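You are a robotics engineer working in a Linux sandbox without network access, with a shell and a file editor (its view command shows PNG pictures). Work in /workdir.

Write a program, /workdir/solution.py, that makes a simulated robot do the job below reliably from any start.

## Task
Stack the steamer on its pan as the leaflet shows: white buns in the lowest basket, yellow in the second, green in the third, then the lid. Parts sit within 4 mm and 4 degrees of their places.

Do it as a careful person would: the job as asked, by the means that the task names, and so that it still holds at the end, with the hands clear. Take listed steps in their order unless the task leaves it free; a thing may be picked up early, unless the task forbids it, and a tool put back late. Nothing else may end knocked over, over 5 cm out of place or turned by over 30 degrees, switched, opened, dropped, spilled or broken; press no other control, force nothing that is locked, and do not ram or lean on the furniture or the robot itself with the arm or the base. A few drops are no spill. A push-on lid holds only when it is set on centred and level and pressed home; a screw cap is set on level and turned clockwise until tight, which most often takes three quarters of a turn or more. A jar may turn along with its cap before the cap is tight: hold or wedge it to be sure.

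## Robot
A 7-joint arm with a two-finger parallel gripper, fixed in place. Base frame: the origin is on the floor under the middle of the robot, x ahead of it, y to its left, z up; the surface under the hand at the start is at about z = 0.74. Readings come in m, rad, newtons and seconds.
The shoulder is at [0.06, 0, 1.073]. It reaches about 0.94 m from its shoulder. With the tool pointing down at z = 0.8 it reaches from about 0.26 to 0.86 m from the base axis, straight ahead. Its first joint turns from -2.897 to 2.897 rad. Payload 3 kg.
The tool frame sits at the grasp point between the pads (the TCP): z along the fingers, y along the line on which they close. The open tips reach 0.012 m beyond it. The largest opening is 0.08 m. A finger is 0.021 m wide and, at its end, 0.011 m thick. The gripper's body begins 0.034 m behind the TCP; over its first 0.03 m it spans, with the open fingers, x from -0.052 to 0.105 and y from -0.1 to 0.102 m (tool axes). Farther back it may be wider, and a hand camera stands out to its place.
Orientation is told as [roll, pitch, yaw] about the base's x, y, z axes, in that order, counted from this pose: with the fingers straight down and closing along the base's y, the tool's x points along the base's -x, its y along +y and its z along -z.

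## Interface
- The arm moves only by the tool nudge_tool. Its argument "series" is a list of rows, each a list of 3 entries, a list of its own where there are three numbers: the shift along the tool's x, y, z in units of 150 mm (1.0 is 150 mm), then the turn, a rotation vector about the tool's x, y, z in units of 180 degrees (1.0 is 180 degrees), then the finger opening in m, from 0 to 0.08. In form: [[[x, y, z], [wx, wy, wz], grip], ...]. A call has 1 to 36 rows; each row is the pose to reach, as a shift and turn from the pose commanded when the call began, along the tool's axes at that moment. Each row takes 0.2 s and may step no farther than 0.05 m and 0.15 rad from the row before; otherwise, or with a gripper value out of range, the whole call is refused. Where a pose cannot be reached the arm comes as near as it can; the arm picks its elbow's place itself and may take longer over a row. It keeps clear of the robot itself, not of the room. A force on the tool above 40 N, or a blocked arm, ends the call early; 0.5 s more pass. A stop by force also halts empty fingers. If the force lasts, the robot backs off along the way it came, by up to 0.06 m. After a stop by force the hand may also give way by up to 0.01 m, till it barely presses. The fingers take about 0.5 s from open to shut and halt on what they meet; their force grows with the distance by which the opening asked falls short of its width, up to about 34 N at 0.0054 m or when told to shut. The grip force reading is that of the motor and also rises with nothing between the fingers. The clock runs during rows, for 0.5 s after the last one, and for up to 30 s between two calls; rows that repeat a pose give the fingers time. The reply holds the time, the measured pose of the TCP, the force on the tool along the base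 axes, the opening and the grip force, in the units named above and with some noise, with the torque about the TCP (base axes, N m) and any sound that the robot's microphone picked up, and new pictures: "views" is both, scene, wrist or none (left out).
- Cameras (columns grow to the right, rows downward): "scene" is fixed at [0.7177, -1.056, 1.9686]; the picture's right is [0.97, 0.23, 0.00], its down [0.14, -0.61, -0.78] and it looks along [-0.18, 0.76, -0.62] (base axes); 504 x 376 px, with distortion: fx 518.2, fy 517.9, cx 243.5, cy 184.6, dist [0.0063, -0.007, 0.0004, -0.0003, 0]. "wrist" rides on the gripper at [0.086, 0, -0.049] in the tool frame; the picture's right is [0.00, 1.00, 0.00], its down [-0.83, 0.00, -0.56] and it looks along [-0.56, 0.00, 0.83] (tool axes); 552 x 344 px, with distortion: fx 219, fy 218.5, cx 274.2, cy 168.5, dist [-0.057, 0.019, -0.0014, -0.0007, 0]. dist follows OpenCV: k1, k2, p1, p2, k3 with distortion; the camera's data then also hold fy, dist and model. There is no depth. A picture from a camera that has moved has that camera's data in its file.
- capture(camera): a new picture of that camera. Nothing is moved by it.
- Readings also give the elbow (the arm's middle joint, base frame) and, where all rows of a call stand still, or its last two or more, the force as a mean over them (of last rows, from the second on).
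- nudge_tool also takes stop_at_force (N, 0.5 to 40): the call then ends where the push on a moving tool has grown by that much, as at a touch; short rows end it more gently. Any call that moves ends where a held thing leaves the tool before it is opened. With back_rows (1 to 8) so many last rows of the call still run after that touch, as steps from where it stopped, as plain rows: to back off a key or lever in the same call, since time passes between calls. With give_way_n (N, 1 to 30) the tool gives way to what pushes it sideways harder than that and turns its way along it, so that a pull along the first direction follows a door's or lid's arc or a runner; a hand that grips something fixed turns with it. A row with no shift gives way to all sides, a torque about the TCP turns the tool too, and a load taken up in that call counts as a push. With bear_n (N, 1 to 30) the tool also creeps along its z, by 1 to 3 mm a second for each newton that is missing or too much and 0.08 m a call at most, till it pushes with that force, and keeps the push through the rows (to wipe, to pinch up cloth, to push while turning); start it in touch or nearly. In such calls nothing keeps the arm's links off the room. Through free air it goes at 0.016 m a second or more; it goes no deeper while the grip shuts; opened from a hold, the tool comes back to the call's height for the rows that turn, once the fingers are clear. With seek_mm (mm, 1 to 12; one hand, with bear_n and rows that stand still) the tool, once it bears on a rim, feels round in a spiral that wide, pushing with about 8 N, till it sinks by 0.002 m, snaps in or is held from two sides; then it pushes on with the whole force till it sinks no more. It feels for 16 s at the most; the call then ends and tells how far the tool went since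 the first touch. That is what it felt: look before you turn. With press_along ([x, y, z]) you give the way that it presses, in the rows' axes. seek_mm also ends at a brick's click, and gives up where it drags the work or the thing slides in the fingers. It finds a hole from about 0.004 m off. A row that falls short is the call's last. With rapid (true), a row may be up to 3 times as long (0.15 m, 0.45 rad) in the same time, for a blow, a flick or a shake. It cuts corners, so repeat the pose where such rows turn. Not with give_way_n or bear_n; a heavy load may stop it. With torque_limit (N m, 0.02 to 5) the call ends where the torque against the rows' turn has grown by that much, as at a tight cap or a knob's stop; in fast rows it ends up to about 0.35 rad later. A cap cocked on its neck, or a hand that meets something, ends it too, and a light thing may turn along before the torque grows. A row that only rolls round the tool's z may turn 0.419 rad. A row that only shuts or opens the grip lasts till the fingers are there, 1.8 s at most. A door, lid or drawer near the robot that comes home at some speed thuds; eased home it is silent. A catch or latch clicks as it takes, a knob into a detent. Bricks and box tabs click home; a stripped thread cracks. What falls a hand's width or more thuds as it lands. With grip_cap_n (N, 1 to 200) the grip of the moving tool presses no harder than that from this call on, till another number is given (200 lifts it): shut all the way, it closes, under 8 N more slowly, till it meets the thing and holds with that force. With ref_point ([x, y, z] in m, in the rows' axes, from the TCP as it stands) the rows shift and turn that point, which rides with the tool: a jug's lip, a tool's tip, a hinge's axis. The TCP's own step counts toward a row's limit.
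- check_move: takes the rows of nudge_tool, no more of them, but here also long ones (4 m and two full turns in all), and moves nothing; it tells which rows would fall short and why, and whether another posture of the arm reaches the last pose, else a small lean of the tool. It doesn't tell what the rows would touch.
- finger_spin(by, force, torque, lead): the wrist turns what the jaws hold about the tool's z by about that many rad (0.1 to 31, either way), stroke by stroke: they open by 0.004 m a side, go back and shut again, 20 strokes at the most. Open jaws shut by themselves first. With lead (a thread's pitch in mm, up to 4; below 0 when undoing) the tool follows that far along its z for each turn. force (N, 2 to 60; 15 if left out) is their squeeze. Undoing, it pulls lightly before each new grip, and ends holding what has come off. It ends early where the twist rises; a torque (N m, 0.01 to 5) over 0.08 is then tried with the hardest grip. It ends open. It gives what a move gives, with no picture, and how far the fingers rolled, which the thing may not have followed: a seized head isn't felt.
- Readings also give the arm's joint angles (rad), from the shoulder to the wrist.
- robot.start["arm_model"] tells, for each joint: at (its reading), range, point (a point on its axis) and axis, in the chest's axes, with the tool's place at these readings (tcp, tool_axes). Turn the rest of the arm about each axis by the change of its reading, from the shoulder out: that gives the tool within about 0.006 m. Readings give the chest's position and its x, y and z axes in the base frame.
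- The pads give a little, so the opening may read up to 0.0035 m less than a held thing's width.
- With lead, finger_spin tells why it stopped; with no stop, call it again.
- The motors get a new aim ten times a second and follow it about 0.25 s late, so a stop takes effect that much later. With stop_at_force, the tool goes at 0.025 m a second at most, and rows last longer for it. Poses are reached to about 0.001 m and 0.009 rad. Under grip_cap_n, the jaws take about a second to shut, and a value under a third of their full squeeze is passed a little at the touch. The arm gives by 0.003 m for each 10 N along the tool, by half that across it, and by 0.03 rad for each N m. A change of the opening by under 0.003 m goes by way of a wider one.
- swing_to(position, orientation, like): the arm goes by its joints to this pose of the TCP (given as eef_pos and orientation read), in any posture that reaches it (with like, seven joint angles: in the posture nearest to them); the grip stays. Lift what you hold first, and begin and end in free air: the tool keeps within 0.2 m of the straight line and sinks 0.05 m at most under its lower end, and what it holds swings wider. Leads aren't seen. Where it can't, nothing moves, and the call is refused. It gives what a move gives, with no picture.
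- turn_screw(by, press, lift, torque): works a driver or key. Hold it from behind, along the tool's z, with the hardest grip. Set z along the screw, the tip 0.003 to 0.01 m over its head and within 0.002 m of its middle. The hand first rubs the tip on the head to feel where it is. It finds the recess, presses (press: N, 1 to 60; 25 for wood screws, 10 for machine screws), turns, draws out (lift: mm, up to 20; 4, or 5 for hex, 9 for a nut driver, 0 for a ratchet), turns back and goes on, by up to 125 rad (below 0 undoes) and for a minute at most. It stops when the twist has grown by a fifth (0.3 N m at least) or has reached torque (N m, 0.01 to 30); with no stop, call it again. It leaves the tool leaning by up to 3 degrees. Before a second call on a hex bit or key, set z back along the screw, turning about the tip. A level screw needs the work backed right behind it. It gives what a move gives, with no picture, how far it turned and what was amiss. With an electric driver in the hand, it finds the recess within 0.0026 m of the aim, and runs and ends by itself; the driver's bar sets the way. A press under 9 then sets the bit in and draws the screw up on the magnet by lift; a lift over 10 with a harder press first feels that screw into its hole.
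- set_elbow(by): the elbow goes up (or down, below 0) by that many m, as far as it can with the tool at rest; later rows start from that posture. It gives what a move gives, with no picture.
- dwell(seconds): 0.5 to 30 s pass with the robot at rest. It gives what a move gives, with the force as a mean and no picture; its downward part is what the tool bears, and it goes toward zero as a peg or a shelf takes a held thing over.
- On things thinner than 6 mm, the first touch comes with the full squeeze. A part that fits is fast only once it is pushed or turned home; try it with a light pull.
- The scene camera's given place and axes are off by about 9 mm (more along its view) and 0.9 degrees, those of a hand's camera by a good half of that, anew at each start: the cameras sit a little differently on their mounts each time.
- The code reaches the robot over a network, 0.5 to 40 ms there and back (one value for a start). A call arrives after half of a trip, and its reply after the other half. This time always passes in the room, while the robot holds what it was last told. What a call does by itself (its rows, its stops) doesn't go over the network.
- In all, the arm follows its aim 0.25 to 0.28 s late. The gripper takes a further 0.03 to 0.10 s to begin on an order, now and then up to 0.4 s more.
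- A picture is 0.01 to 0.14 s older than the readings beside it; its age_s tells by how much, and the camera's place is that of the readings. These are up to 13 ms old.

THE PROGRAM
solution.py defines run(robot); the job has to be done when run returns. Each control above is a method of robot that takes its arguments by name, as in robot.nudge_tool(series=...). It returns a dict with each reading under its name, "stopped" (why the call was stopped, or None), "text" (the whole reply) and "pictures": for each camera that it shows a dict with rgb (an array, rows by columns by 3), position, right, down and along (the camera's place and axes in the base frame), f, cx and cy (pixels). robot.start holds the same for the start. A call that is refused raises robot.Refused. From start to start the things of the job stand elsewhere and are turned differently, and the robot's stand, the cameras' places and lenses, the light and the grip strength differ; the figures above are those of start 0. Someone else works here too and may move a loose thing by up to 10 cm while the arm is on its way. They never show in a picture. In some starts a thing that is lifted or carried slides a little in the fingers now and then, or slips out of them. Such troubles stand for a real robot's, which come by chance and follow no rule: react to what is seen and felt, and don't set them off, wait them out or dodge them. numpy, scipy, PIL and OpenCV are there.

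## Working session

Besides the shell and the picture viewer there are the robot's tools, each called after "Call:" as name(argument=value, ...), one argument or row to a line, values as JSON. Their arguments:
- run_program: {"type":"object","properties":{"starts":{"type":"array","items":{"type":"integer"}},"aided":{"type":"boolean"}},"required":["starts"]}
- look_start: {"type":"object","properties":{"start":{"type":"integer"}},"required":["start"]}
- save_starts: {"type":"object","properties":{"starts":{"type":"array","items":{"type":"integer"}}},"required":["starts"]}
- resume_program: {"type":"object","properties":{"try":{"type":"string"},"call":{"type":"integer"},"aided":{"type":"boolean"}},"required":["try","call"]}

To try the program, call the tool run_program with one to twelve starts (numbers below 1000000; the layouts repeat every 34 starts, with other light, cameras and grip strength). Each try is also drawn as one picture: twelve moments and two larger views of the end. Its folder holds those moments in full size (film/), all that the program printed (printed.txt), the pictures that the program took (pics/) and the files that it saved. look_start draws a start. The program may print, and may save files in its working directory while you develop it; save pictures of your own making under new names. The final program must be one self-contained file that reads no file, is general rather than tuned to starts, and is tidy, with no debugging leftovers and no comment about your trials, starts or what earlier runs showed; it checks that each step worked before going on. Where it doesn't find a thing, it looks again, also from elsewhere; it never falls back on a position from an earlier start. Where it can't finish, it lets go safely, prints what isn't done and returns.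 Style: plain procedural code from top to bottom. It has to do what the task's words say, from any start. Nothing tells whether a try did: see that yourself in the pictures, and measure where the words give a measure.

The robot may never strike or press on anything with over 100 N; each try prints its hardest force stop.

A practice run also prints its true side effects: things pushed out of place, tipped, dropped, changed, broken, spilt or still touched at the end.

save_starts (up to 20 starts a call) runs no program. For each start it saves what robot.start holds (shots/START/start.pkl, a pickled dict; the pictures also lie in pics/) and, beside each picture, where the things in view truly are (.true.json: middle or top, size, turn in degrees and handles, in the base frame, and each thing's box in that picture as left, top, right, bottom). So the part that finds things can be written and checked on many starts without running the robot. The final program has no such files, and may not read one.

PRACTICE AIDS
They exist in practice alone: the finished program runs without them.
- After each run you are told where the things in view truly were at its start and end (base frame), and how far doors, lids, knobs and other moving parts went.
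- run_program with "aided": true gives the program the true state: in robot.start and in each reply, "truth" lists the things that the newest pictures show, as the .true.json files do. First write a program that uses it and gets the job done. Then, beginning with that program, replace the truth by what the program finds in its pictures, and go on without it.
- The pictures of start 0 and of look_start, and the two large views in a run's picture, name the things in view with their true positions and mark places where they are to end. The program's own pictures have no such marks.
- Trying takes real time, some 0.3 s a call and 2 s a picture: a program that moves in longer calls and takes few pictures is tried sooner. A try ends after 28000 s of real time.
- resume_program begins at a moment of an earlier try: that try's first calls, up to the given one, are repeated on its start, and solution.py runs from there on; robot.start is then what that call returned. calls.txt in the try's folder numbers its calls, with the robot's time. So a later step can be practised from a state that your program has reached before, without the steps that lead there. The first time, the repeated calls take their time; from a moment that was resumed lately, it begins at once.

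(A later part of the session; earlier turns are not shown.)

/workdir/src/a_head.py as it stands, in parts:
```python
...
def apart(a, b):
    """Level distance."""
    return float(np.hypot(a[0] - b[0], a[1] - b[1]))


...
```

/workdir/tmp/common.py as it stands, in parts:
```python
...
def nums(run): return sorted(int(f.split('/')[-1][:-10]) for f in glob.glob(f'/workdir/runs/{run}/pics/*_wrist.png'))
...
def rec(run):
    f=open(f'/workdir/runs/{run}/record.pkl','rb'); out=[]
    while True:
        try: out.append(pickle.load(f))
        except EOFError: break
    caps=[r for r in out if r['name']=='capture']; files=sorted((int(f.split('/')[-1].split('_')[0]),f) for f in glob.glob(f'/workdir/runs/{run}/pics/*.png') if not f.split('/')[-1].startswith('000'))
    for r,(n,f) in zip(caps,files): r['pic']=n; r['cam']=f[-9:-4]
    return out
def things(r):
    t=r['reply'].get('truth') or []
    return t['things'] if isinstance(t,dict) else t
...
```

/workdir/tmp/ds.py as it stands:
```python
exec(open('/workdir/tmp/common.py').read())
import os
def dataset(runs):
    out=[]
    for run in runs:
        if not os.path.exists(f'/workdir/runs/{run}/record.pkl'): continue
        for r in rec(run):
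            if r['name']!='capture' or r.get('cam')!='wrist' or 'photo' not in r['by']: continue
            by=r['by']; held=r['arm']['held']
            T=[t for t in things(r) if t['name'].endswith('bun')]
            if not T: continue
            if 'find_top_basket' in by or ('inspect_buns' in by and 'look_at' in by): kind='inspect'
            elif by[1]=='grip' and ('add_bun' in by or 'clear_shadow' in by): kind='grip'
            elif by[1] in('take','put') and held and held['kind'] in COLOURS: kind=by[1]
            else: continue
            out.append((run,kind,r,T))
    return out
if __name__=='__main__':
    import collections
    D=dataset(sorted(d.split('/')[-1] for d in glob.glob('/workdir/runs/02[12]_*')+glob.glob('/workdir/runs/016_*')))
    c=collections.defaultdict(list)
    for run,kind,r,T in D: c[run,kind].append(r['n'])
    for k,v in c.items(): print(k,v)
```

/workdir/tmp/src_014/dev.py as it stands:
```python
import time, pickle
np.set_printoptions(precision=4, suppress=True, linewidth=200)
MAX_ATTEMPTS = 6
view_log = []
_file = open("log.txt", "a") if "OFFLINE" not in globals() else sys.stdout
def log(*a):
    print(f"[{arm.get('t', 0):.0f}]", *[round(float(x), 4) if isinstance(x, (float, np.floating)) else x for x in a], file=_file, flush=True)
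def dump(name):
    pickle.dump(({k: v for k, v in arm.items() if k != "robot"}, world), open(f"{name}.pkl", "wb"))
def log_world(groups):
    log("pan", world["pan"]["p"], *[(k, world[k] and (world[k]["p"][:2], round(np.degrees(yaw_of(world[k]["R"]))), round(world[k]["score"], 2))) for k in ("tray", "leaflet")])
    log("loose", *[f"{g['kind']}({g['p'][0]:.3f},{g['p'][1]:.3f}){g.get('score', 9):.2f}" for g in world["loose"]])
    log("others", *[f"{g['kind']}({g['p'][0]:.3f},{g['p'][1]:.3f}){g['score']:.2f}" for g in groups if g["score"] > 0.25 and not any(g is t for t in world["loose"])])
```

```bash
cd /workdir; cat src/f_job.py
```

```text
# ---------------------------------------------------------------- close looks

def not_found(thing):
    thing["measured"] = False
    world["missed"].append((thing["kind"], thing["p"]))
    return Trouble(f"the {name_of(thing['kind'])} is not where it was")


def find_pan():
    pan = world["pan"]
    for roll, distance in ((None, 0.2), (1.5, 0.24)):
        view = look_at(pan["p"] + PAN_H * UP, distance, (0.42, 0.2, 0.0), roll)
        place = measure_pan(view, pan["p"], 0.014)
        axes = None if place is None else read_handles(view, place)
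        if axes is not None:
            pan.update(p=place, R=axes)
            return
    raise not_found(pan)


def find_basket(basket):
    """Its liner gives the pose; a slanting look at its stitches tells which way it is turned."""
    for leans, roll in (((0.3, 0.1, -0.1), None), ((0.0, -0.2), 1.5)):
        pose = measure_basket(look_at(basket["p"] + LINER_H * UP, 0.19, leans, roll), guesses_round(basket["p"]))
        if pose:
            break
    else:
        raise not_found(basket)
    basket.update(p=pose[0], R=pose[1])
    for roll in (None, 0.8, -0.8, 0.0):
        axes = read_stitches(look_at(basket["p"] + 0.04 * UP, 0.25, (-0.48, -0.35, -0.2), roll), *pose)
        log("stitches", roll, axes is not None and np.degrees(yaw_of(axes)))
        if axes is not None:
            basket["R"] = axes
            return


def find_lid(lid):
    for leans, roll in (((0.42, 0.2, 0.0), None), ((0.2, 0.0, -0.2), 1.5)):
        view = look_at(lid["p"] + LID_H * UP, 0.2, leans, roll)
        pose = measure_lid(view, lid["p"], np.eye(3), 0.016)
        if pose:
            lid.update(p=pose[0], R=pose[1])
            return
    raise not_found(lid)


def find_top_basket():
    """Measure the top basket, follow the stack if it has been shifted, and return the picture."""
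    top = world["stack"][-1]
    for distance, roll in ((0.15, None), (0.2, 1.5), (0.26, 0.0)):
        view = look_at(top["p"] + LINER_H * UP, distance, (0.42, 0.2, 0.0), roll)
        pose = measure_basket(view, [(top["p"], top["R"])], least=8)
        if pose is None:
            spotted = [(place, top["R"]) for kind, place, _ in spot_things(view, top["p"][2]) if kind == "basket"]
            pose = measure_basket(view, spotted, least=8)
        if pose and abs(pose[0][2] - top["p"][2]) < 0.015:
            break
    else:
        raise Trouble("the top basket is not in sight")
    if apart(pose[0], top["p"]) > 0.006:
        twist = turn_z(yaw_of(pose[1] @ top["R"].T))
        for thing in [world["pan"]] + world["stack"][:-1] + world["laid"]:
            thing["p"] = np.r_[pose[0][:2], top["p"][2]] + twist @ (thing["p"] - top["p"])
            thing["R"] = twist @ thing["R"]
    top.update(p=np.r_[pose[0][:2], top["p"][2]], R=turn_z(yaw_of(pose[1])))
    return view


def stack_middle():
    """Halfway between the pan's axis and the top basket's, at that basket's height."""
    top = (world["stack"] or [world["pan"]])[-1]["p"]
    return np.r_[(top[:2] + world["pan"]["p"][:2]) / 2, top[2]]


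def bun_places():
    return stack_middle() + circle(BUN_RING, LINER_H, 3) @ world["pan"]["R"].T


def in_stack(thing):
    return apart(thing["p"], world["pan"]["p"]) < RIM_R


def inspect_buns():
    """Note which buns lie right in the top basket; the others in it count as loose."""
    view = find_top_basket()
    colour = COLOURS[len(world["stack"]) - 1]
    world["laid"] = [bun for bun in world["laid"] if bun["kind"] != colour]
    world["loose"] = [thing for thing in world["loose"] if not in_stack(thing)]
    view_log.clear()
    for bun in buns_in(view, world["stack"][-1], colour):
        miss = min(apart(bun["p"], goal) for goal in bun_places())
        log("inspect", colour, bun["p"], miss, view_log)
        world["laid" if miss < tolerance() + 0.0003 and not is_toppled(bun) else "loose"].append(bun)


def spots_under(bun, reach):
    middle = middle_of(bun)
    return patch(np.r_[middle[:2], support_at(middle)], reach)


def measure_again(thing, view):
    """Update a thing's pose from a picture taken on the way to it."""
    kind = thing["kind"]
    if kind == "basket":
        pose = measure_basket(view, [(thing["p"], thing["R"])], least=8)
    elif kind == "lid":
        pose = measure_lid(view, thing["p"], thing["R"], 0.012)
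    else:
        bun = measure_bun(view, kind, spots_under(thing, 0.018), thing["R"])
        pose = bun and (bun["p"], bun["R"])
    if pose is None:
        raise not_found(thing)
    log("seen", kind, pose[0], "moved", pose[0] - thing["p"], view_log[-1:])
    thing.update(p=pose[0], R=pose[1], measured=True)


def measure_held():
    """Update where the held basket or lid sits in the fingers."""
    view, held = photo(), arm["held"]
    place, axes = arm["p"] + arm["R"] @ held["p"], arm["R"] @ held["R"]
    x, y, z = arm["R"].T
    if held["kind"] == "basket":
        swung = [turn(angle * way) for angle, way in ((0, y), (0.15, y), (-0.15, y), (0.15, x), (-0.15, x))]
        pose = measure_basket(view, [(arm["p"] + swing @ (place - arm["p"]), swing @ axes) for swing in swung], least=10)
    else:
        none = np.zeros(3)
        pose = measure_lid(view, place, axes, 0.008, np.array([[*x, *none], [*z, *none], [*y, *none], [*none, *y]]))
    if pose:
        log("held", held["kind"], (pose[0] - place) @ arm["R"], np.degrees(Rotation.from_matrix(axes.T @ pose[1]).as_rotvec()))
        held.update(p=(pose[0] - arm["p"]) @ arm["R"], R=arm["R"].T @ pose[1])
    else: log("held not seen")  # dev


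# ---------------------------------------------------------------- choosing how to hold things

def righting_grips(bun):
    """Like grips_for, for a toppled bun: the more the hand can swing its top upwards, the better."""
    tilt, leans = tilt_of(bun["R"]), np.arange(-0.6, 1.0, 0.1)
    count = 36 if tilt > 3 else 2
    axes = np.concatenate([turn([0, -tilt, 0]) @ all_turns(count, tool_axes(0, lean)) for lean in leans])
    gain = np.outer(leans, [1, -1] if count == 2 else np.ones(count))
    return BUN_WAIST * UP - 0.007 * axes[..., 2], axes, 5 * (1 - gain)


def grips_for(thing):
    """Ways to hold a thing, by grip and side: the tool's places and axes in its frame, and costs."""
    kind, sides = thing["kind"], all_turns(36)
    if kind == "basket":
        sides = all_turns(WALL_FACETS, turn_z(np.pi / WALL_FACETS))
        grips = [([0, side * WALL_R, 0.039], lean, 4 * lean) for side in (-1, 1) for lean in (0, 0.2)]
    elif kind == "lid":
        grips = [([0, 0, 0.039], lean, 4 * abs(lean)) for lean in (0, 0.12, 0.24, 0.36, -0.15)]
    else:
        grips = [(BUN_WAIST * UP - tool_axes(0, lean) @ [x, 0, z], lean, 2 * abs(lean) + extra)
                 for x in (-0.006, 0.006) for z, extra in ((0.007, 0), (0.011, 0.3), (0.014, 3))
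                 for lean in (0, 0.1, 0.2, 0.3, 0.45, 0.6, 0.7, 0.8, -0.1, -0.2, -0.3, -0.4)]
        grips = [(offset, lean, cost) for offset, lean, cost in grips
                 if offset[2] - 0.012 * np.cos(lean) - 0.0095 * abs(np.sin(lean)) > 0.003]
    return (np.concatenate([sides @ offset for offset, _, _ in grips]),
            np.concatenate([sides @ tool_axes(0, lean) for _, lean, _ in grips]),
            np.outer([cost for _, _, cost in grips], np.ones(len(sides))))


def openings_for(kind):
    """The opening to come in with, a narrower one for tight places, one to let go, and the width when held."""
    return {"basket": (0.036, 0.026, 0.026, 0.012), "lid": (0.05, 0.04, 0.04, 0.0285)}.get(kind, (0.066, 0.055, 0.052, 0.0465))


def cost_of(places, axes, openings, rings, least=0.0003):
    """How awkward it is to come down on each pose; infinite where less than the least gap is left."""
    joints, span = posture(places, axes)
    fits = reachable(joints, span) & reachable(*posture(places + 0.04 * UP, axes))
    gap = np.zeros(len(places))
    if fits.any():
        gap[fits] = np.clip(clearance(places[fits], axes[fits], joints[fits], openings, rings), 0, 0.015)
    strain = 0.1 * np.abs(joints[:, 6] + 0.8) + 0.15 * roll_needed(joints) + 10 * np.maximum(0.27 - span, 0)
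    return np.where(gap > least, 0.007 / (gap + 0.001) + strain + ill_luck(joints), np.inf)


def choose_grip(thing, rings, goal=None):
    """The best (cost, place, axes, opening) to take a thing with, so that it can also reach its goal.

    A goal is a place, axes, and the number of turns at which the thing looks the same.
    """
    offsets, axes, base = righting_grips(thing) if is_toppled(thing) else grips_for(thing)
    wide, narrow, release, width = openings_for(thing["kind"])
    if goal and not is_toppled(thing):
        place, pose, count = goal
        putting = cost_of(place + offsets @ pose.T, pose @ axes, [release], rings, least=0.004)
        base = base + np.tile(np.minimum(2 * putting.reshape(len(base), count, -1).min(axis=1), 10), count)
    places, poses = thing["p"] + offsets @ thing["R"].T, thing["R"] @ axes
    cost = base.ravel() + [cost_of(places, poses, [wide, width], rings), cost_of(places, poses, [narrow], rings) + 0.4]
    which, best = np.unravel_index(cost.argmin(), cost.shape)
    return cost.min(), offsets[best], axes[best], (wide, narrow)[which]


def held_at(places, turns):
    """The tool poses that bring the held thing to these places and axes."""
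    axes = turns @ arm["held"]["R"].T
    return places - axes @ arm["held"]["p"], axes


def choose_turn(places, turns):
    """Of some poses to set the held thing down in, the best one's cost and number."""
    cost = cost_of(*held_at(places, turns), openings_for(arm["held"]["kind"])[2:3], obstacles(), least=0.003)
    return cost.min(), cost.argmin()


def upright_at(place, opening, rings):
    """The best (cost, axes) for the tool to stand upright at a place."""
    axes = all_turns(36, TOOL_DOWN)
    cost = cost_of(np.tile(place, (36, 1)), axes, [opening], rings)
    return cost.min(), axes[cost.argmin()]


# ---------------------------------------------------------------- taking and putting

def rise(height, step=0.012):
    place, axes = arm["aim"]
    place = pull_in_reach(place + height * UP, axes, margin=0.001)
    if glide(place, axes, step) and glide(place, axes, step):
        raise Trouble("the hand was stopped")


def grip(thing, goal=None):
    """Look at a thing from just above it, come down and shut the fingers on it."""
    kind = thing["kind"]
    for attempt in range(4):
        cost, offset, axes, opening = choose_grip(thing, obstacles(thing), goal)
        if not np.isfinite(cost):
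            raise Trouble(f"the fingers have no room round the {name_of(kind)}")
        log("grip", kind, cost, offset, np.degrees(yaw_of(axes)), np.degrees(tilt_of(-axes)), opening)
        pose, before = thing["R"] @ axes, dict(thing)
        travel(pull_in_reach(thing["p"] + thing["R"] @ offset + 0.07 * UP, pose, margin=0.001), pose)
        measure_again(thing, photo())
        same_turn = np.abs(thing["R"] - before["R"]).max() < 0.1
        if same_turn and (attempt or cost < 2 or apart(before["p"], thing["p"]) < 0.002):
            break
    else:
        raise not_found(thing)
    place, pose = thing["p"] + thing["R"] @ offset, thing["R"] @ axes
    arm["grip"] = opening
    if creep(place + 0.04 * UP, pose, step=0.008, force=4) or creep(place, pose, step=0.005, force=4):
        avoid(arm["joints"])
        raise Trouble(f"the fingers met something on the way to the {name_of(kind)}")
    set_grip(0, cap=15 if kind in COLOURS else 200)
    log("closed", arm["width"], arm["p"] - place)
    if abs(arm["width"] - openings_for(kind)[3]) > 0.005:
        avoid(arm["joints"])
        set_grip(opening)
        raise Trouble(f"the fingers missed the {name_of(kind)}")
    if kind in COLOURS:
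        bun, share = fit_bun(photo(), kind, spots_under(thing, 0.006), [thing["R"]])
        log("gripped", (bun["p"] - thing["p"]) @ arm["R"], share)
        thing["p"] = bun["p"] if share > 0.7 else thing["p"]
    pose = arm["R"].T @ thing["R"]
    between = (thing["p"] - arm["p"]) @ arm["R"]
    between[1] = -(offset @ axes)[1]
    arm["held"] = {"kind": kind, "p": between, "R": pose, "width": arm["width"], "toppled": is_toppled(thing)}


def release():
    """Open the fingers a little and draw them out upwards."""
    opening = openings_for(arm["held"]["kind"])[2]
    arm["held"] = None
    set_grip(opening)
    rise(0.024, step=0.003)
    rise(0.04)
    set_grip(OPEN)


def take(thing, goal=None):
    """Grip a loose thing and lift it."""
    grip(thing, goal)
    world["loose"] = without(world["loose"], thing)
    rise(0.02, step=0.004)
    rise(0.05)


def put(place, axes):
    """Lower the held thing to a pose until it rests, let go and rise. Returns the thing."""
    kind = arm["held"]["kind"]
    slack = 0.01 if kind in COLOURS else 0.004
    for _ in range(2):
        tool, pose = held_at(place, axes)
        travel(pull_in_reach(tool + 0.065 * UP, pose, margin=0.001), pose)
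        if kind not in COLOURS:
            measure_held()
        tool, pose = held_at(place, axes)
        if not any(creep(tool + height * UP, pose, step, force=3)
                   for height, step in ((0.045, 0.005), (0.013, 0.004), (0.003, 0.002))):
            if not glide(tool - 0.007 * UP, pose, step=0.001, force=2):
                raise Trouble(f"there is nothing under the {name_of(kind)}")
        log("touch", arm["p"] - tool)
        if arm["p"][2] < tool[2] + slack:
            release()
            return {"kind": kind, "p": place, "R": axes}
        avoid(arm["joints"])
        rise(0.05)
    raise Trouble(f"the {name_of(kind)} does not go down")


def free_spots(radius):
    """Free places on the table, between those where parts have stood, the handiest first."""
    spots = np.array([[*(a + share * (b - a)), world["table"]] for share in (0, 0.25, 0.5, 0.75, 1)
                      for a, b in itertools.combinations(world["area"], 2)]).reshape(-1, 3)
    room = np.minimum(gap_to(spots + 0.006 * UP, obstacles(), within=0.2) - radius, 0.08)
    cost = [0.3 * apart(spot, arm["p"]) + abs(apart(spot, arm["shoulder"]) - 0.56) for spot in spots] - 4 * room
    chosen = []
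    for i in np.argsort(cost):
        if room[i] > 0.008 and all(apart(spots[i], other) > 0.05 for other in chosen):
            chosen.append(spots[i])
    return chosen


def put_aside():
    """Set the held thing down on the table, where it is easy to take again; a toppled bun as upright as can be."""
    held = arm["held"]
    kind, poses = held["kind"], [np.eye(3)]
    if held["toppled"]:
        poses += [tool_axes(0, lean) @ held["R"] for lean in np.arange(-0.7, 1.0, 0.1)]
    best = (np.inf, None, None)
    for spot in free_spots(BUN_R if kind in COLOURS else RIM_R):
        later = 0
        if kind in COLOURS:
            later = 2 * min(upright_at(spot + 0.02 * UP, OPEN, obstacles(levels=COLOURS.index(kind) + 1))[0], 10)
        for pose in poses:
            turns = all_turns(36, pose)
            places = np.array([resting(spot, axes) if held["toppled"] else spot for axes in turns])
            cost, i = choose_turn(places, turns)
            best = min(best, (cost + later + 5 * tilt_of(pose), places[i], turns[i]), key=lambda option: option[0])
        if best[0] < 2.5:
            break
    if best[1] is None:
        raise Trouble(f"there is no free spot for the {name_of(kind)}")
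    log("aside", best[0], best[1], np.degrees(tilt_of(best[2])))
    thing = put(*best[1:])
    if kind in COLOURS:
        thing.update(p=np.r_[middle_of(thing)[:2], world["table"]], R=np.eye(3))
    world["loose"].append(thing)


# ---------------------------------------------------------------- the job

def tolerance():
    """How far a part may be off before it is moved again; this grows while there is no headway."""
    return min(0.002 + 0.0003 * world["stalls"], 0.0033)


def next_seat():
    """Where the underside of the next basket, or of the lid, belongs."""
    return np.r_[stack_middle()[:2], world["table"] + PAN_SEAT + BASKET_SEAT * len(world["stack"])]


def basket_turns():
    return all_turns(2, world["pan"]["R"] @ turn_z(np.pi / 2))


def clear_shadow():
    """Move buns that would be hard to reach behind the taller stack, as long as that is easiest."""
    level = len(world["stack"])
    for bun in [thing for thing in world["loose"] if thing["kind"] in COLOURS]:
        def cost_at(levels):
            gone = [thing for thing in world["loose"] if thing["kind"] in COLOURS[level:levels][:COLOURS.index(bun["kind"]) - level]]
            return choose_grip(bun, obstacles(bun, *gone, levels=levels))[0]

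        costs = [cost_at(levels) for levels in range(level, COLOURS.index(bun["kind"]) + 2)]
        if costs[-1] > costs[0] + 2.5 and min(costs[1:]) > costs[0] + 0.3:
            log("shadow", np.array(costs))
            take(bun)
            put_aside()


def add_basket():
    if not world["stack"]:
        find_pan()
    clear_shadow()
    basket = min(loose("basket"), key=lambda thing: apart(thing["p"], world["pan"]["p"]))
    find_basket(basket)
    seat, turns = next_seat(), basket_turns()
    take(basket, (seat, turns[0], 2))
    basket = put(seat, turns[choose_turn(seat, turns)[1]])
    world["loose"].append(basket)
    view = look_at(seat + LINER_H * UP, 0.15, (0.42, 0.2, 0.0))
    pose = measure_basket(view, guesses_round(seat, basket["R"]))
    if pose is None:
        world["loose"].pop()
        raise Trouble("the basket is not on the stack")
    basket.update(p=pose[0], R=pose[1])
    log("placed basket", pose[0] - seat, np.degrees(Rotation.from_matrix(pose[1] @ basket["R"].T).as_rotvec()))
    if apart(pose[0], seat) < 0.005 and abs(pose[0][2] - seat[2]) < 0.0025 and tilt_of(pose[1]) < np.radians(2):
        basket.update(p=np.r_[pose[0][:2], seat[2]], R=turn_z(yaw_of(pose[1])))
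        world["stack"].append(world["loose"].pop())


def top_is_askew():
    top = world["stack"][-1]
    twist = wrap(yaw_of(top["R"] @ basket_turns()[0].T), np.pi)
    return max(apart(top["p"], world["pan"]["p"]), 0.05 * abs(twist)) > tolerance()


def centre_top():
    """Slide the top basket, with what is in it, onto the pan's axis."""
    top = world["stack"][-1]
    log("centring", top["p"] - world["pan"]["p"])
    axes = max(basket_turns(), key=lambda axes: np.trace(axes.T @ top["R"]))
    grip(top)
    glide(*held_at(np.r_[world["pan"]["p"][:2], top["p"][2]], axes), step=0.001, force=8)
    release()
    top["R"] = axes
    inspect_buns()


def add_bun(colour):
    top = world["stack"][-1]["p"]
    bun = min(loose(colour), key=lambda thing: apart(thing["p"], top))
    others = [thing for thing in world["laid"] + without(world["loose"], bun) if thing["kind"] == colour and in_stack(thing)]
    free = [goal for goal in bun_places() if all(apart(goal, other["p"]) > 0.03 for other in others)]
    goal = min(free, key=lambda place: apart(place, bun["p"])) if in_stack(bun) else free[0]
    take(bun, (goal, world["pan"]["R"], 36))
    turns = all_turns(180)
    cost, best = choose_turn(goal, turns)
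    log("put cost", cost)
    if np.isfinite(cost):
        world["laid"].append(put(goal, turns[best]))
        inspect_buns()
    else:
        put_aside()


def knob_height(lid):
    """How far the lid's knob stands above where it should, felt with the fingertips."""
    knob = lid["p"] + (KNOB_H + 0.012) * UP
    pose = upright_at(knob + 0.01 * UP, 0, obstacles())[1]
    travel(knob + 0.025 * UP, pose)
    set_grip(0.004)
    creep(knob + 0.008 * UP, pose, step=0.003, force=3)
    glide(knob - 0.006 * UP, pose, step=0.001, force=2)
    height = arm["p"][2] - knob[2]
    rise(0.04)
    set_grip(OPEN)
    return height


def add_lid():
    lid = loose("lid")[0]
    find_lid(lid)
    seat, turns = next_seat(), all_turns(4, world["pan"]["R"])
    take(lid, (seat, turns[0], 4))
    lid = put(seat, turns[choose_turn(seat, turns)[1]])
    world["loose"].append(lid)
    find_lid(lid)
    twist, height = wrap(yaw_of(lid["R"] @ turns[0].T), np.pi / 2), knob_height(lid)
    log("placed lid", lid["p"] - seat, np.degrees(twist), height)
    if max(apart(lid["p"], world["pan"]["p"]) - 0.0005, 0.05 * abs(twist), height) < tolerance():
        world["laid"].append(world["loose"].pop())
    else:
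        lid["p"] = lid["p"] + max(height, 0) * UP


def next_step():
    level = len(world["stack"])
    if level and top_is_askew() and not any(thing["kind"] == "lid" and in_stack(thing) for thing in world["loose"]):
        centre_top()
    elif level and still_needed(COLOURS[level - 1]):
        add_bun(COLOURS[level - 1])
    elif level < 3:
        add_basket()
    else:
        add_lid()


def free_hand():
    """After a trouble: get clear, and set down whatever is still held."""
    if arm["held"]:
        put_aside()
    else:
        rise(0.07 if arm["p"][2] < world["table"] + 0.3 else 0.0, step=0.006)
        set_grip(OPEN)


def run(robot):
    robot = Recorder(robot)  # dev
    arm.update(robot=robot, grip=OPEN, held=None, failed=[])
    take_reading(robot.start)
    arm["aim"] = (arm["p"], arm["R"])
    arm["shoulder"] = np.array(robot.start["chest position"]) + robot.start["arm_model"]["point"][0]
    world.update(mount=np.zeros(6), table=0.74, pan=None, tray=None, leaflet=None,
                 loose=[], stack=[], laid=[], area=[], missed=[], stalls=0)
    most, troubles, surveyed = 0, 0, False
    while most < 13 and world["stalls"] < MAX_STALLS:
        try:
            if not surveyed:
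                if troubles:
                    free_hand()
                survey(offset=np.radians((0, 8, -8)[troubles % 3]))
                surveyed = True
            next_step()
        except (Trouble, robot.Refused) as trouble:
            print(f"Looking again: {trouble}.")
            log("TROUBLE", trouble); dump(f"trouble{troubles}")
            troubles, surveyed = troubles + 1, False
        count = len(world["stack"]) + len(world["laid"])
        world["stalls"] = 0 if count > most else world["stalls"] + 1
        most = max(most, count)
    if most == 13:
        view_from(azimuth_of(world["pan"]["p"]), 0.49)
        print("The steamer is stacked.")
    else:
        print("Not done")
```

```bash
cd /workdir; cat tmp/common.py tmp/ed.py tmp/t30.py tmp/b3.py tmp/exph.py tmp/exp2.py tmp/lg.sh tmp/mm.py tmp/crop.py; ls runs | tail -30
```

```text
OFFLINE=1
import sys,glob,pickle,time,json; sys.path.insert(0,'/workdir/tmp')
from truth import truth
exec(''.join(open('/workdir/src/'+f).read() for f in ('a_head.py','dev.py','b_see.py','c_measure.py','d_move.py','e_survey.py','f_job.py')))
arm["shoulder"]=np.array([0.06,0,1.073]); arm["failed"]=[]
world.update(mount=np.zeros(6), table=0.74, pan=None, tray=None, leaflet=None, loose=[], stack=[], laid=[], spots=[], missed=[], stalls=0)
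def pic(run,n):
    d=json.load(open(f'/workdir/runs/{run}/pics/{n:03d}_wrist.json')); d['rgb']=cv2.imread(f'/workdir/runs/{run}/pics/{n:03d}_wrist.png')[...,::-1].copy(); return d
def V(run,n,op=0.08):
    p=pic(run,n); A=np.array([p[k] for k in ("right","down","along")]).T@np.array([[0, 1, 0], [-CAMERA_ALONG[2], 0, CAMERA_ALONG[0]], CAMERA_ALONG]); v=make_view(p,np.array(p["position"])-A@CAMERA_AT,op); v['rgb']=p['rgb']; return v
def nums(run): return sorted(int(f.split('/')[-1][:-10]) for f in glob.glob(f'/workdir/runs/{run}/pics/*_wrist.png'))
def calib(run):
    import re
    l=[l for l in open(f'/workdir/runs/{run}/printed.txt') if 'calibration' in l][-1]
    x=np.array(l.split('[')[2].split(']')[0].split(),float); world.update(mount=x[:6],table=x[8]); return x
def rec(run):
    f=open(f'/workdir/runs/{run}/record.pkl','rb'); out=[]
    while True:
        try: out.append(pickle.load(f))
        except EOFError: break
    caps=[r for r in out if r['name']=='capture']; files=sorted((int(f.split('/')[-1].split('_')[0]),f) for f in glob.glob(f'/workdir/runs/{run}/pics/*.png') if not f.split('/')[-1].startswith('000'))
    for r,(n,f) in zip(caps,files): r['pic']=n; r['cam']=f[-9:-4]
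    return out
def things(r):
    t=r['reply'].get('truth') or []
    return t['things'] if isinstance(t,dict) else t
def restore(r):
    arm["failed"]=[]
    arm.update(r['arm']); world.update(r['world'])
def RV(run,r):
    restore(r); p=pic(run,r['pic']); v=make_view(p,r['arm']['p'],r['arm']['width']); v['rgb']=p['rgb']; return v
def sub(f,a,b):
    f='/workdir/src/'+f; s=open(f).read(); assert s.count(a)==1,(f,a,s.count(a)); open(f,'w').write(s.replace(a,b))
def redef(f,name,new):
    """replace a top-level function"""
    import re
    f='/workdir/src/'+f; s=open(f).read(); a=s.index(f'def {name}(')
    m=re.search(r'\n\n\n(?=\S)|\n\n(?=# ---)|\Z',s[a:]); b=a+m.start()
    tail=s[b:] if s[b:] else '\n'
    if not new.strip(): tail=tail.lstrip('\n')
    open(f,'w').write(s[:a]+new.strip('\n')+tail)
exec(open('/workdir/tmp/common.py').read())
for run in sys.argv[1:]:
  for r in rec(run):
    if r['name']!='capture' or r['cam']!='wrist' : continue
    for t in things(r):
        if t['name'].endswith('bun') and t.get('tilt',0)>5 and t['centre'][2]<.77 and apart(t['centre'],r['arm']['p'])<.08 and r['arm']['width']>.05:
            v=RV(run,r); view_log.clear(); t0=time.time()
            c=np.r_[t['centre'][:2],support_at(np.r_[t['centre'][:2],.74])]
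            b=measure_bun(v,t['name'].split()[0],patch(c+[.004,-.005,0],.018))
            print(run,r['n'],t['tilt'],t['yaw'],view_log,b and ((b['p']+.016*b['R'][:,2]-t['centre'])*1000).round(1),round(time.time()-t0,1))
exec(open('/workdir/tmp/bench.py').read())
def one(it):
    v=IV(it); top={'p':it['top'][0],'R':it['top'][1]}
    pose=measure_basket(v,[it['top']],least=8)
    if pose is None: return (it,None,0)
    top={'p':np.r_[pose[0][:2],it['top'][0][2]],'R':turn_z(yaw_of(pose[1]))}
    view_log.clear(); t0=time.time()
    return it,buns_in(v,top,it['colour']),list(view_log),time.time()-t0
items=[i for f in sys.argv[1:] for i in pickle.load(open(f,'rb')) if i['kind']=='inspect']
with multiprocessing.Pool(2) as pool: res=pool.map(one,items)
E=collections.defaultdict(list)
for it,b,vl,*t in res:
    if b is None: print('no basket',it['run'],it['n']); continue
    e=[min([apart(p,q) for q in [x["p"] for x in b if not is_toppled(x)]],default=1)*1000 for p in it['buns']]
    E[it['colour']]+=e
    if len(b)!=len(it['buns']) or max(e,default=0)>2: print(it['run'],it['n'],it['colour'],len(it['buns']),len(b),np.round(e,1),vl)
for c in E: print(c,np.percentile(E[c],[50,90,99,100]).round(1))
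print('time',np.percentile([r[3] for r in res if r[1] is not None],[50,100]))

def load_state(run, n):
    f = open(f"/workdir/runs/{run}/record.pkl", "rb")
    while True:
        r = pickle.load(f)
        if r["n"] == n:
            arm.update(r["arm"]); world.update(r["world"]); return

def buns_truth(label):
    photo()
    T = arm["truth"]["things"] if isinstance(arm["truth"], dict) else arm["truth"]
    for t in T:
        if t["name"].endswith("bun") and apart(t["centre"], arm["p"]) < 0.06:
            print(arm["n"], label, t["centre"], "tilt", t.get("tilt"), "in tool", ((np.array(t["centre"]) - arm["p"]) @ arm["R"] * 1000).round(1), "tcp", arm["p"], "w", arm["width"])

def begin(robot):
    arm.update(robot=robot, grip=OPEN, held=None, failed=[])
    take_reading(robot.start)
    arm["aim"] = (arm["p"], arm["R"])
    arm["shoulder"] = np.array(robot.start["chest position"]) + robot.start["arm_model"]["point"][0]
    world.update(mount=np.zeros(6), table=0.74, pan=None, tray=None, leaflet=None,
                 loose=[], stack=[], laid=[], area=[], missed=[], stalls=0)

def drag(shift, cap, bear, step=0.004):
    place, axes = arm["aim"]
    local = shift @ axes; count = int(np.linalg.norm(shift) / step) + 1
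    rows = [[(s * local / 0.15).tolist(), [0, 0, 0], 0.0] for s in np.r_[np.arange(1, count + 1) / count]]
    reply = arm["robot"].nudge_tool(series=rows, grip_cap_n=cap, bear_n=bear, press_along=(-UP @ axes).tolist())
    take_reading(reply); arm["aim"] = (arm["p"], axes)
    print("drag", reply["stopped"], reply["contact_force"], reply["grip_force"])

def true_bun():
    T = arm["truth"]["things"] if isinstance(arm["truth"], dict) else arm["truth"]
    t = min((t for t in T if t["name"].endswith("bun")), key=lambda t: apart(t["centre"], arm["p"]))
    return np.r_[t["centre"][:2], world["table"]], t.get("tilt", 0)

def roll(lean0, lean1, cap, bear, length, parts, yaw):
    axes = tool_axes(yaw, 0)
    glide(np.r_[arm["p"][:2], world["table"] + 0.1], axes); photo()
    p, tilt = true_bun()
    print("ROLL", lean0, lean1, cap, bear, "from tilt", tilt)
    waist = p + (0.021 if tilt > 90 else 0.011) * UP
    axes = tool_axes(yaw, lean0)
    local = np.array([-0.004 if lean0 > 0.3 and tilt < 90 else 0.0, 0, 0.007])
    place = waist - axes @ local
    arm["grip"] = 0.062
    glide(place + 0.06 * UP, axes); creep(place, axes, 0.005, 4)
    set_grip(0, cap=15)
    buns_truth("gripped")
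    if lean0 != lean1:
        axes = tool_axes(yaw, lean1)
        glide(arm["aim"][0] + 0.03 * UP, arm["aim"][1], 0.008)
        glide(p + 0.04 * UP - axes @ local, axes)
    glide(p + 0.015 * UP - axes @ local, axes, 0.001, 2)
    buns_truth("down")
    way = np.cross(-axes[:, 1], UP)
    set_grip(0, cap=cap)
    for _ in range(parts):
        drag(way * length / parts, cap, bear)
        buns_truth("dragged")
    set_grip(0.062)
    rise(0.05, 0.005)
    buns_truth("released")


def topple(yaw):
    home = np.array([0.02, 0.6, world["table"]])
    for _ in range(4):
        glide(np.r_[arm["p"][:2], world["table"] + 0.12], arm["aim"][1]); travel(home + 0.12 * UP, tool_axes(yaw)); photo()
        p, tilt = true_bun()
        print("lies", p, tilt)
        if tilt > 100: return
        axes = tool_axes(yaw, 0.7); place = p + 0.011 * UP - axes @ [-0.006, 0, 0.007]
        arm["grip"] = 0.062
        glide(place + 0.06 * UP, axes); creep(place, axes, 0.005, 4)
        set_grip(0, cap=15)
        glide(home + 0.12 * UP, axes, 0.008)
        glide(home + 0.12 * UP, tool_axes(yaw, -0.3))
        glide(home + 0.11 * UP + [0.04, 0, 0], tool_axes(yaw, -1.35))
        set_grip(0.08)
        glide(home + 0.14 * UP, tool_axes(yaw, -1.35))
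        glide(home + 0.14 * UP, tool_axes(yaw, 0))

def run(robot):
    robot = Recorder(robot)
    load_state("026_start46", 105)
    arm["robot"] = robot
    take_reading(robot.start)
    yaw = np.radians(10)
    topple(yaw)
    roll(0.0, 0.0, 4, 4, 0.07, 3, yaw)
    topple(yaw)
    roll(0.7, -0.35, 4, 4, 0.04, 2, yaw)
#!/bin/bash
# lg.sh RUN [from] [to]
awk -v a=${2:-0} -v b=${3:-99999} '{t=substr($1,2,length($1)-2)+0; if (t>=a && t<=b) print}' runs/$1/log.txt | grep -v -E "others|\] pan \[|loose|stitches|handles" | sed -e 's/the force on the tool changed b[y]*//' -e 's/\[ *-\?0\. *-\?0\. *-\?0\.\]//' -e "s/{'stop_at_force': \(.\)}/F\1/" -e 's/  */ /g' | cut -c1-150 | grep -v "stopped.*F2"
exec(open('tmp/common.py').read())
ims=[];C={}
for a in sys.argv[1:]:
    d,n=a.split(':'); R=C.setdefault(d,None) or rec(d); C[d]=R; r=[r for r in R if r['n']==int(n)][0]
    im=cv2.imread(f'runs/{d}/pics/{r["pic"]:03d}_{r["cam"]}.png'); im=cv2.resize(im,(552,344)); cv2.putText(im,a,(5,20),0,0.6,(0,0,255),2); ims.append(im)
c=2 if len(ims)<=4 else 3
while len(ims)%c: ims.append(ims[0]*0)
cv2.imwrite('tmp/a.png',np.vstack([np.hstack(ims[i:i+c]) for i in range(0,len(ims),c)]))
exec(open('tmp/common.py').read())
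ims=[];C={}
Z=float(sys.argv[1]); x0,y0,x1,y1=map(int,sys.argv[2].split(','))
for a in sys.argv[3:]:
    d,n=a.split(':'); R=C.setdefault(d,None) or rec(d); C[d]=R; r=[r for r in R if r['n']==int(n)][0]
    im=cv2.imread(f'runs/{d}/pics/{r["pic"]:03d}_{r["cam"]}.png')[y0:y1,x0:x1]; im=cv2.resize(im,None,fx=Z,fy=Z,interpolation=cv2.INTER_CUBIC); cv2.putText(im,a,(5,20),0,0.6,(0,0,255),2); ims.append(im)
c=2 if len(ims)<=4 else 3
while len(ims)%c: ims.append(ims[0]*0)
cv2.imwrite('tmp/a.png',np.vstack([np.hstack(ims[i:i+c]) for i in range(0,len(ims),c)]))
016_start2
016_start21
016_start31
016_start4
016_start9
017_start31
018_start31
019_start31
020_start31
021_start0
021_start31
021_start36
021_start38
021_start46
021_start55
022_start0
022_start31
022_start36
022_start38
022_start46
022_start55
023_start36
023_start55
024_start46
025_start46
026_start46
027_start46
028_start46
029_start46
030_start46
```

```bash
cd /workdir; ls runs/029_start46 runs/029_start46/pics | head -80; ls runs/030_start46/pics | wc -l; python3 - <<'E'
exec(open('/workdir/tmp/common.py').read())
for run in ('029_start46','030_start46'):
    R=rec(run); print(run,len([r for r in R if r['name']=='capture']), len(nums(run)), nums(run)[:5], nums(run)[-3:])
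E
```

```text
runs/029_start46:
calls.txt
film
film.png
log.txt
pics
printed.txt
record.pkl
solution.py

runs/029_start46/pics:
127_wrist.json
127_wrist.png
138_wrist.json
138_wrist.png
144_wrist.json
144_wrist.png
34
029_start46 2 3 [127, 138, 144] [127, 138, 144]
030_start46 16 17 [127, 131, 146, 149, 155] [197, 200, 204]
```

```bash
cd /workdir; python3 - <<'E'
s=open('tmp/common.py').read()
s=s.replace("    for r,(n,f) in zip(caps,files):","    files=files[max(len(files)-len(caps),0):]\n    for r,(n,f) in zip(caps,files):")
open('tmp/common.py','w').write(s)
E
python3 tmp/t30.py 029_start46 030_start46 022_start46; cat tmp/bench.py | head -30; cat tmp/mkds.py
```

```text
029_start46 15 152 44.0 [(0.58, 0.05, 0.88, 152, -165)] [ 0.3 -0.2  0.2] 2.3
030_start46 17 180 41.0 [(0.5, 0.11, 1.0, 180, 0)] [ 0.1 -0.3 -1.2] 1.8
030_start46 20 180 41.0 [(0.39, 0.1, 1.0, 152, 0)] [ 1.9 -0.4  0.2] 2.1
030_start46 42 152 47.0 [(0.47, 0.07, 0.79, 152, -30)] [-0.5 -0.8  0.2] 1.5
030_start46 70 93 85.0 [(0.31, 0.14, 0.44, 93, -75)] None 2.2
022_start46 207 180 -76.0 [(0.33, 0.13, 1.0, 180, 0)] [ 0.4  0.6 -1.1] 1.8
022_start46 211 180 -76.0 [(0.36, 0.13, 1.0, 180, 0)] [ 0.5 -0.4 -1.1] 1.9
022_start46 240 15 129.0 [(0.75, 0.2, 0.75, 0, 0)] [ 1.5  0.8 -4.1] 1.9
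022_start46 242 15 129.0 [(0.75, 0.2, 0.75, 0, 0)] [ 1.2  0.7 -4.1] 2.3
exec(open('/workdir/tmp/common.py').read())
import collections, multiprocessing
def IV(it):
    world.update(mount=it['mount'],table=it['table']); p=pic(it['run'],it['pic']); v=make_view(p,it['tcp'],it['width']); v['rgb']=p['rgb']; return v
def freedoms_of(it,v,p):
    if it['kind']!='held': return np.eye(6)[:2]
    y=it['tool'][:,1]; across=unit(np.cross(y,p+BUN_WAIST*it['axes'][:,2]-camera(v)[0])); return np.array([[*across,0,0,0],[*y,0,0,0]])
def cases(it,v):
    rng=np.random.default_rng(it['n'])
    for p in it['buns']:
        F=freedoms_of(it,v,p); reach={'held':.006,'grip':.012,'inspect':.018}[it['kind']]
        yield p,p+rng.uniform(-.6,.6,2)*reach@F[:,:3],F,reach
    if it['kind']=='inspect':
        for g in np.r_[it['goals'],2*it['goals'].mean(0)-it['goals']]:
            if all(apart(g,p)>.03 for p in it['buns']): yield None,g,np.eye(6)[:2],.018
def label(it): return (it['kind']+('/paper' if it.get('paper') else '/tray' if it.get('tray') else ''),it['colour'])
def one(it):
    v=IV(it); out=[]
    for p,start,F,reach in cases(it,v):
        q,s=METHOD(it,v,start,F,reach)
        out.append((label(it),it['run'],it['n'],None if p is None else 1000*F[:,:3]@(q-p),np.atleast_1d(s),q))
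    return out
def bench(files,only=None,show=3):
    items=[i for f in files for i in pickle.load(open(f,'rb')) if only is None or only(i)]
    t0=time.time()
    with multiprocessing.Pool(4) as pool: res=[x for o in pool.map(one,items) for x in o]
    G=collections.defaultdict(list)
    for r in res: G[r[0],r[3] is None].append(r)
    for (lab,neg),rs in sorted(G.items()):
        S=np.array([r[4] for r in rs])
__name__='x'; exec(open('/workdir/tmp/ds.py').read())
GOOD={'start36':[-0.002,0.0003,-0.0026,0.0019,0.0008,-0.0084],'start55':[-0.0008,-0.0014,0.0039,-0.0161,0.003,-0.015]}
items=[]
runs=sorted(d.split('/')[-1] for p in sys.argv[2:] for d in glob.glob(f'/workdir/runs/{p}_*'))
for run,kind,r,T in dataset(runs):
    v=RV(run,r)
    if run<'023' and run[4:] in GOOD: world['mount']=np.array(GOOD[run[4:]])
    base=dict(run=run,n=r['n'],kind=kind,pic=r['pic'],tcp=r['arm']['p'],width=r['arm']['width'],mount=world['mount'].copy(),table=world['table'])
    P=[(t['name'].split()[0],np.array(t['centre'])-BUN_H/2*UP,t.get('tilt',0)) for t in T]
    if kind=='inspect':
        top=world['stack'][-1]; 
        if apart(camera(v)[0],top['p'])>.2: continue
        col=COLOURS[len(world['stack'])-1]
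        buns=[np.r_[p[:2],top['p'][2]+LINER_H] for c,p,tl in P if apart(p,top['p'])<.06 and abs(p[2]-top['p'][2]-LINER_H)<.004]
        items.append(dict(base,colour=col,buns=buns,top=(top['p'].copy(),top['R'].copy()),goals=bun_places()))
    elif kind=='grip':
        tip=r['arm']['p']; c,p,tl=min(P,key=lambda x:apart(x[1],tip))
        if apart(p,tip)>.05: continue
        z=support_at(p)
        if abs(z-p[2])>.004: continue
        p[2]=z
        items.append(dict(base,colour=c,buns=[p],paper=z>world['table']+.008,tray=z>world['table']+.002))
    else:
        h=arm['held']; p0=arm['p']+arm['R']@h['p']; c,p,tl=min(P,key=lambda x:np.linalg.norm(x[1]-p0))
        if np.linalg.norm(p-p0)>.015: continue
        items.append(dict(base,kind='held',colour=c,buns=[p],axes=arm['R']@h['R'],tool=arm['R'].copy(),tilt=tl,guess=p0))
pickle.dump(items,open(sys.argv[1],'wb'))
import collections; print(collections.Counter((i['kind'],i['colour']) for i in items))
```

```bash
cd /workdir; python3 tmp/crop.py 3 170,90,380,260 030_start46:70 030_start46:42 030_start46:20 029_start46:15; python3 - <<'E'
exec(open('/workdir/tmp/common.py').read())
for r in rec('030_start46'):
    if r['name']=='capture':
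        print(r['n'],r['arm']['p'].round(3),round(r['arm']['width'],3),[(t['centre'],t.get('tilt')) for t in things(r) if t['name'].endswith('bun') and apart(t['centre'],r['arm']['p'])<.1])
E
```

```text
4 [0.02 0.6  0.86] 0.08 [([0.02, 0.6, 0.756], 0)]
17 [0.02  0.6   0.859] 0.08 [([-0.02, 0.59, 0.756], 180)]
20 [0.02  0.6   0.839] 0.08 [([-0.02, 0.59, 0.756], 180)]
25 [-0.02   0.59   0.767] 0.047 [([-0.02, 0.59, 0.756], 180)]
28 [-0.02   0.59   0.767] 0.047 [([-0.02, 0.59, 0.756], 180)]
32 [-0.042  0.586  0.768] 0.048 [([-0.042, 0.587, 0.756], 174)]
35 [-0.066  0.582  0.767] 0.048 [([-0.065, 0.583, 0.756], 174)]
38 [-0.089  0.578  0.766] 0.048 [([-0.084, 0.579, 0.756], 151)]
42 [-0.089  0.578  0.814] 0.061 [([-0.084, 0.581, 0.756], 152)]
46 [0.019 0.6   0.86 ] 0.061 []
49 [0.019 0.6   0.84 ] 0.061 []
54 [-0.081  0.581  0.766] 0.047 [([-0.085, 0.58, 0.756], 151)]
59 [-0.087  0.581  0.773] 0.047 [([-0.081, 0.581, 0.764], 92)]
63 [-0.107  0.577  0.772] 0.048 [([-0.101, 0.577, 0.764], 93)]
66 [-0.128  0.574  0.772] 0.048 [([-0.121, 0.574, 0.764], 93)]
70 [-0.127  0.573  0.82 ] 0.062 [([-0.12, 0.566, 0.763], 93)]
```

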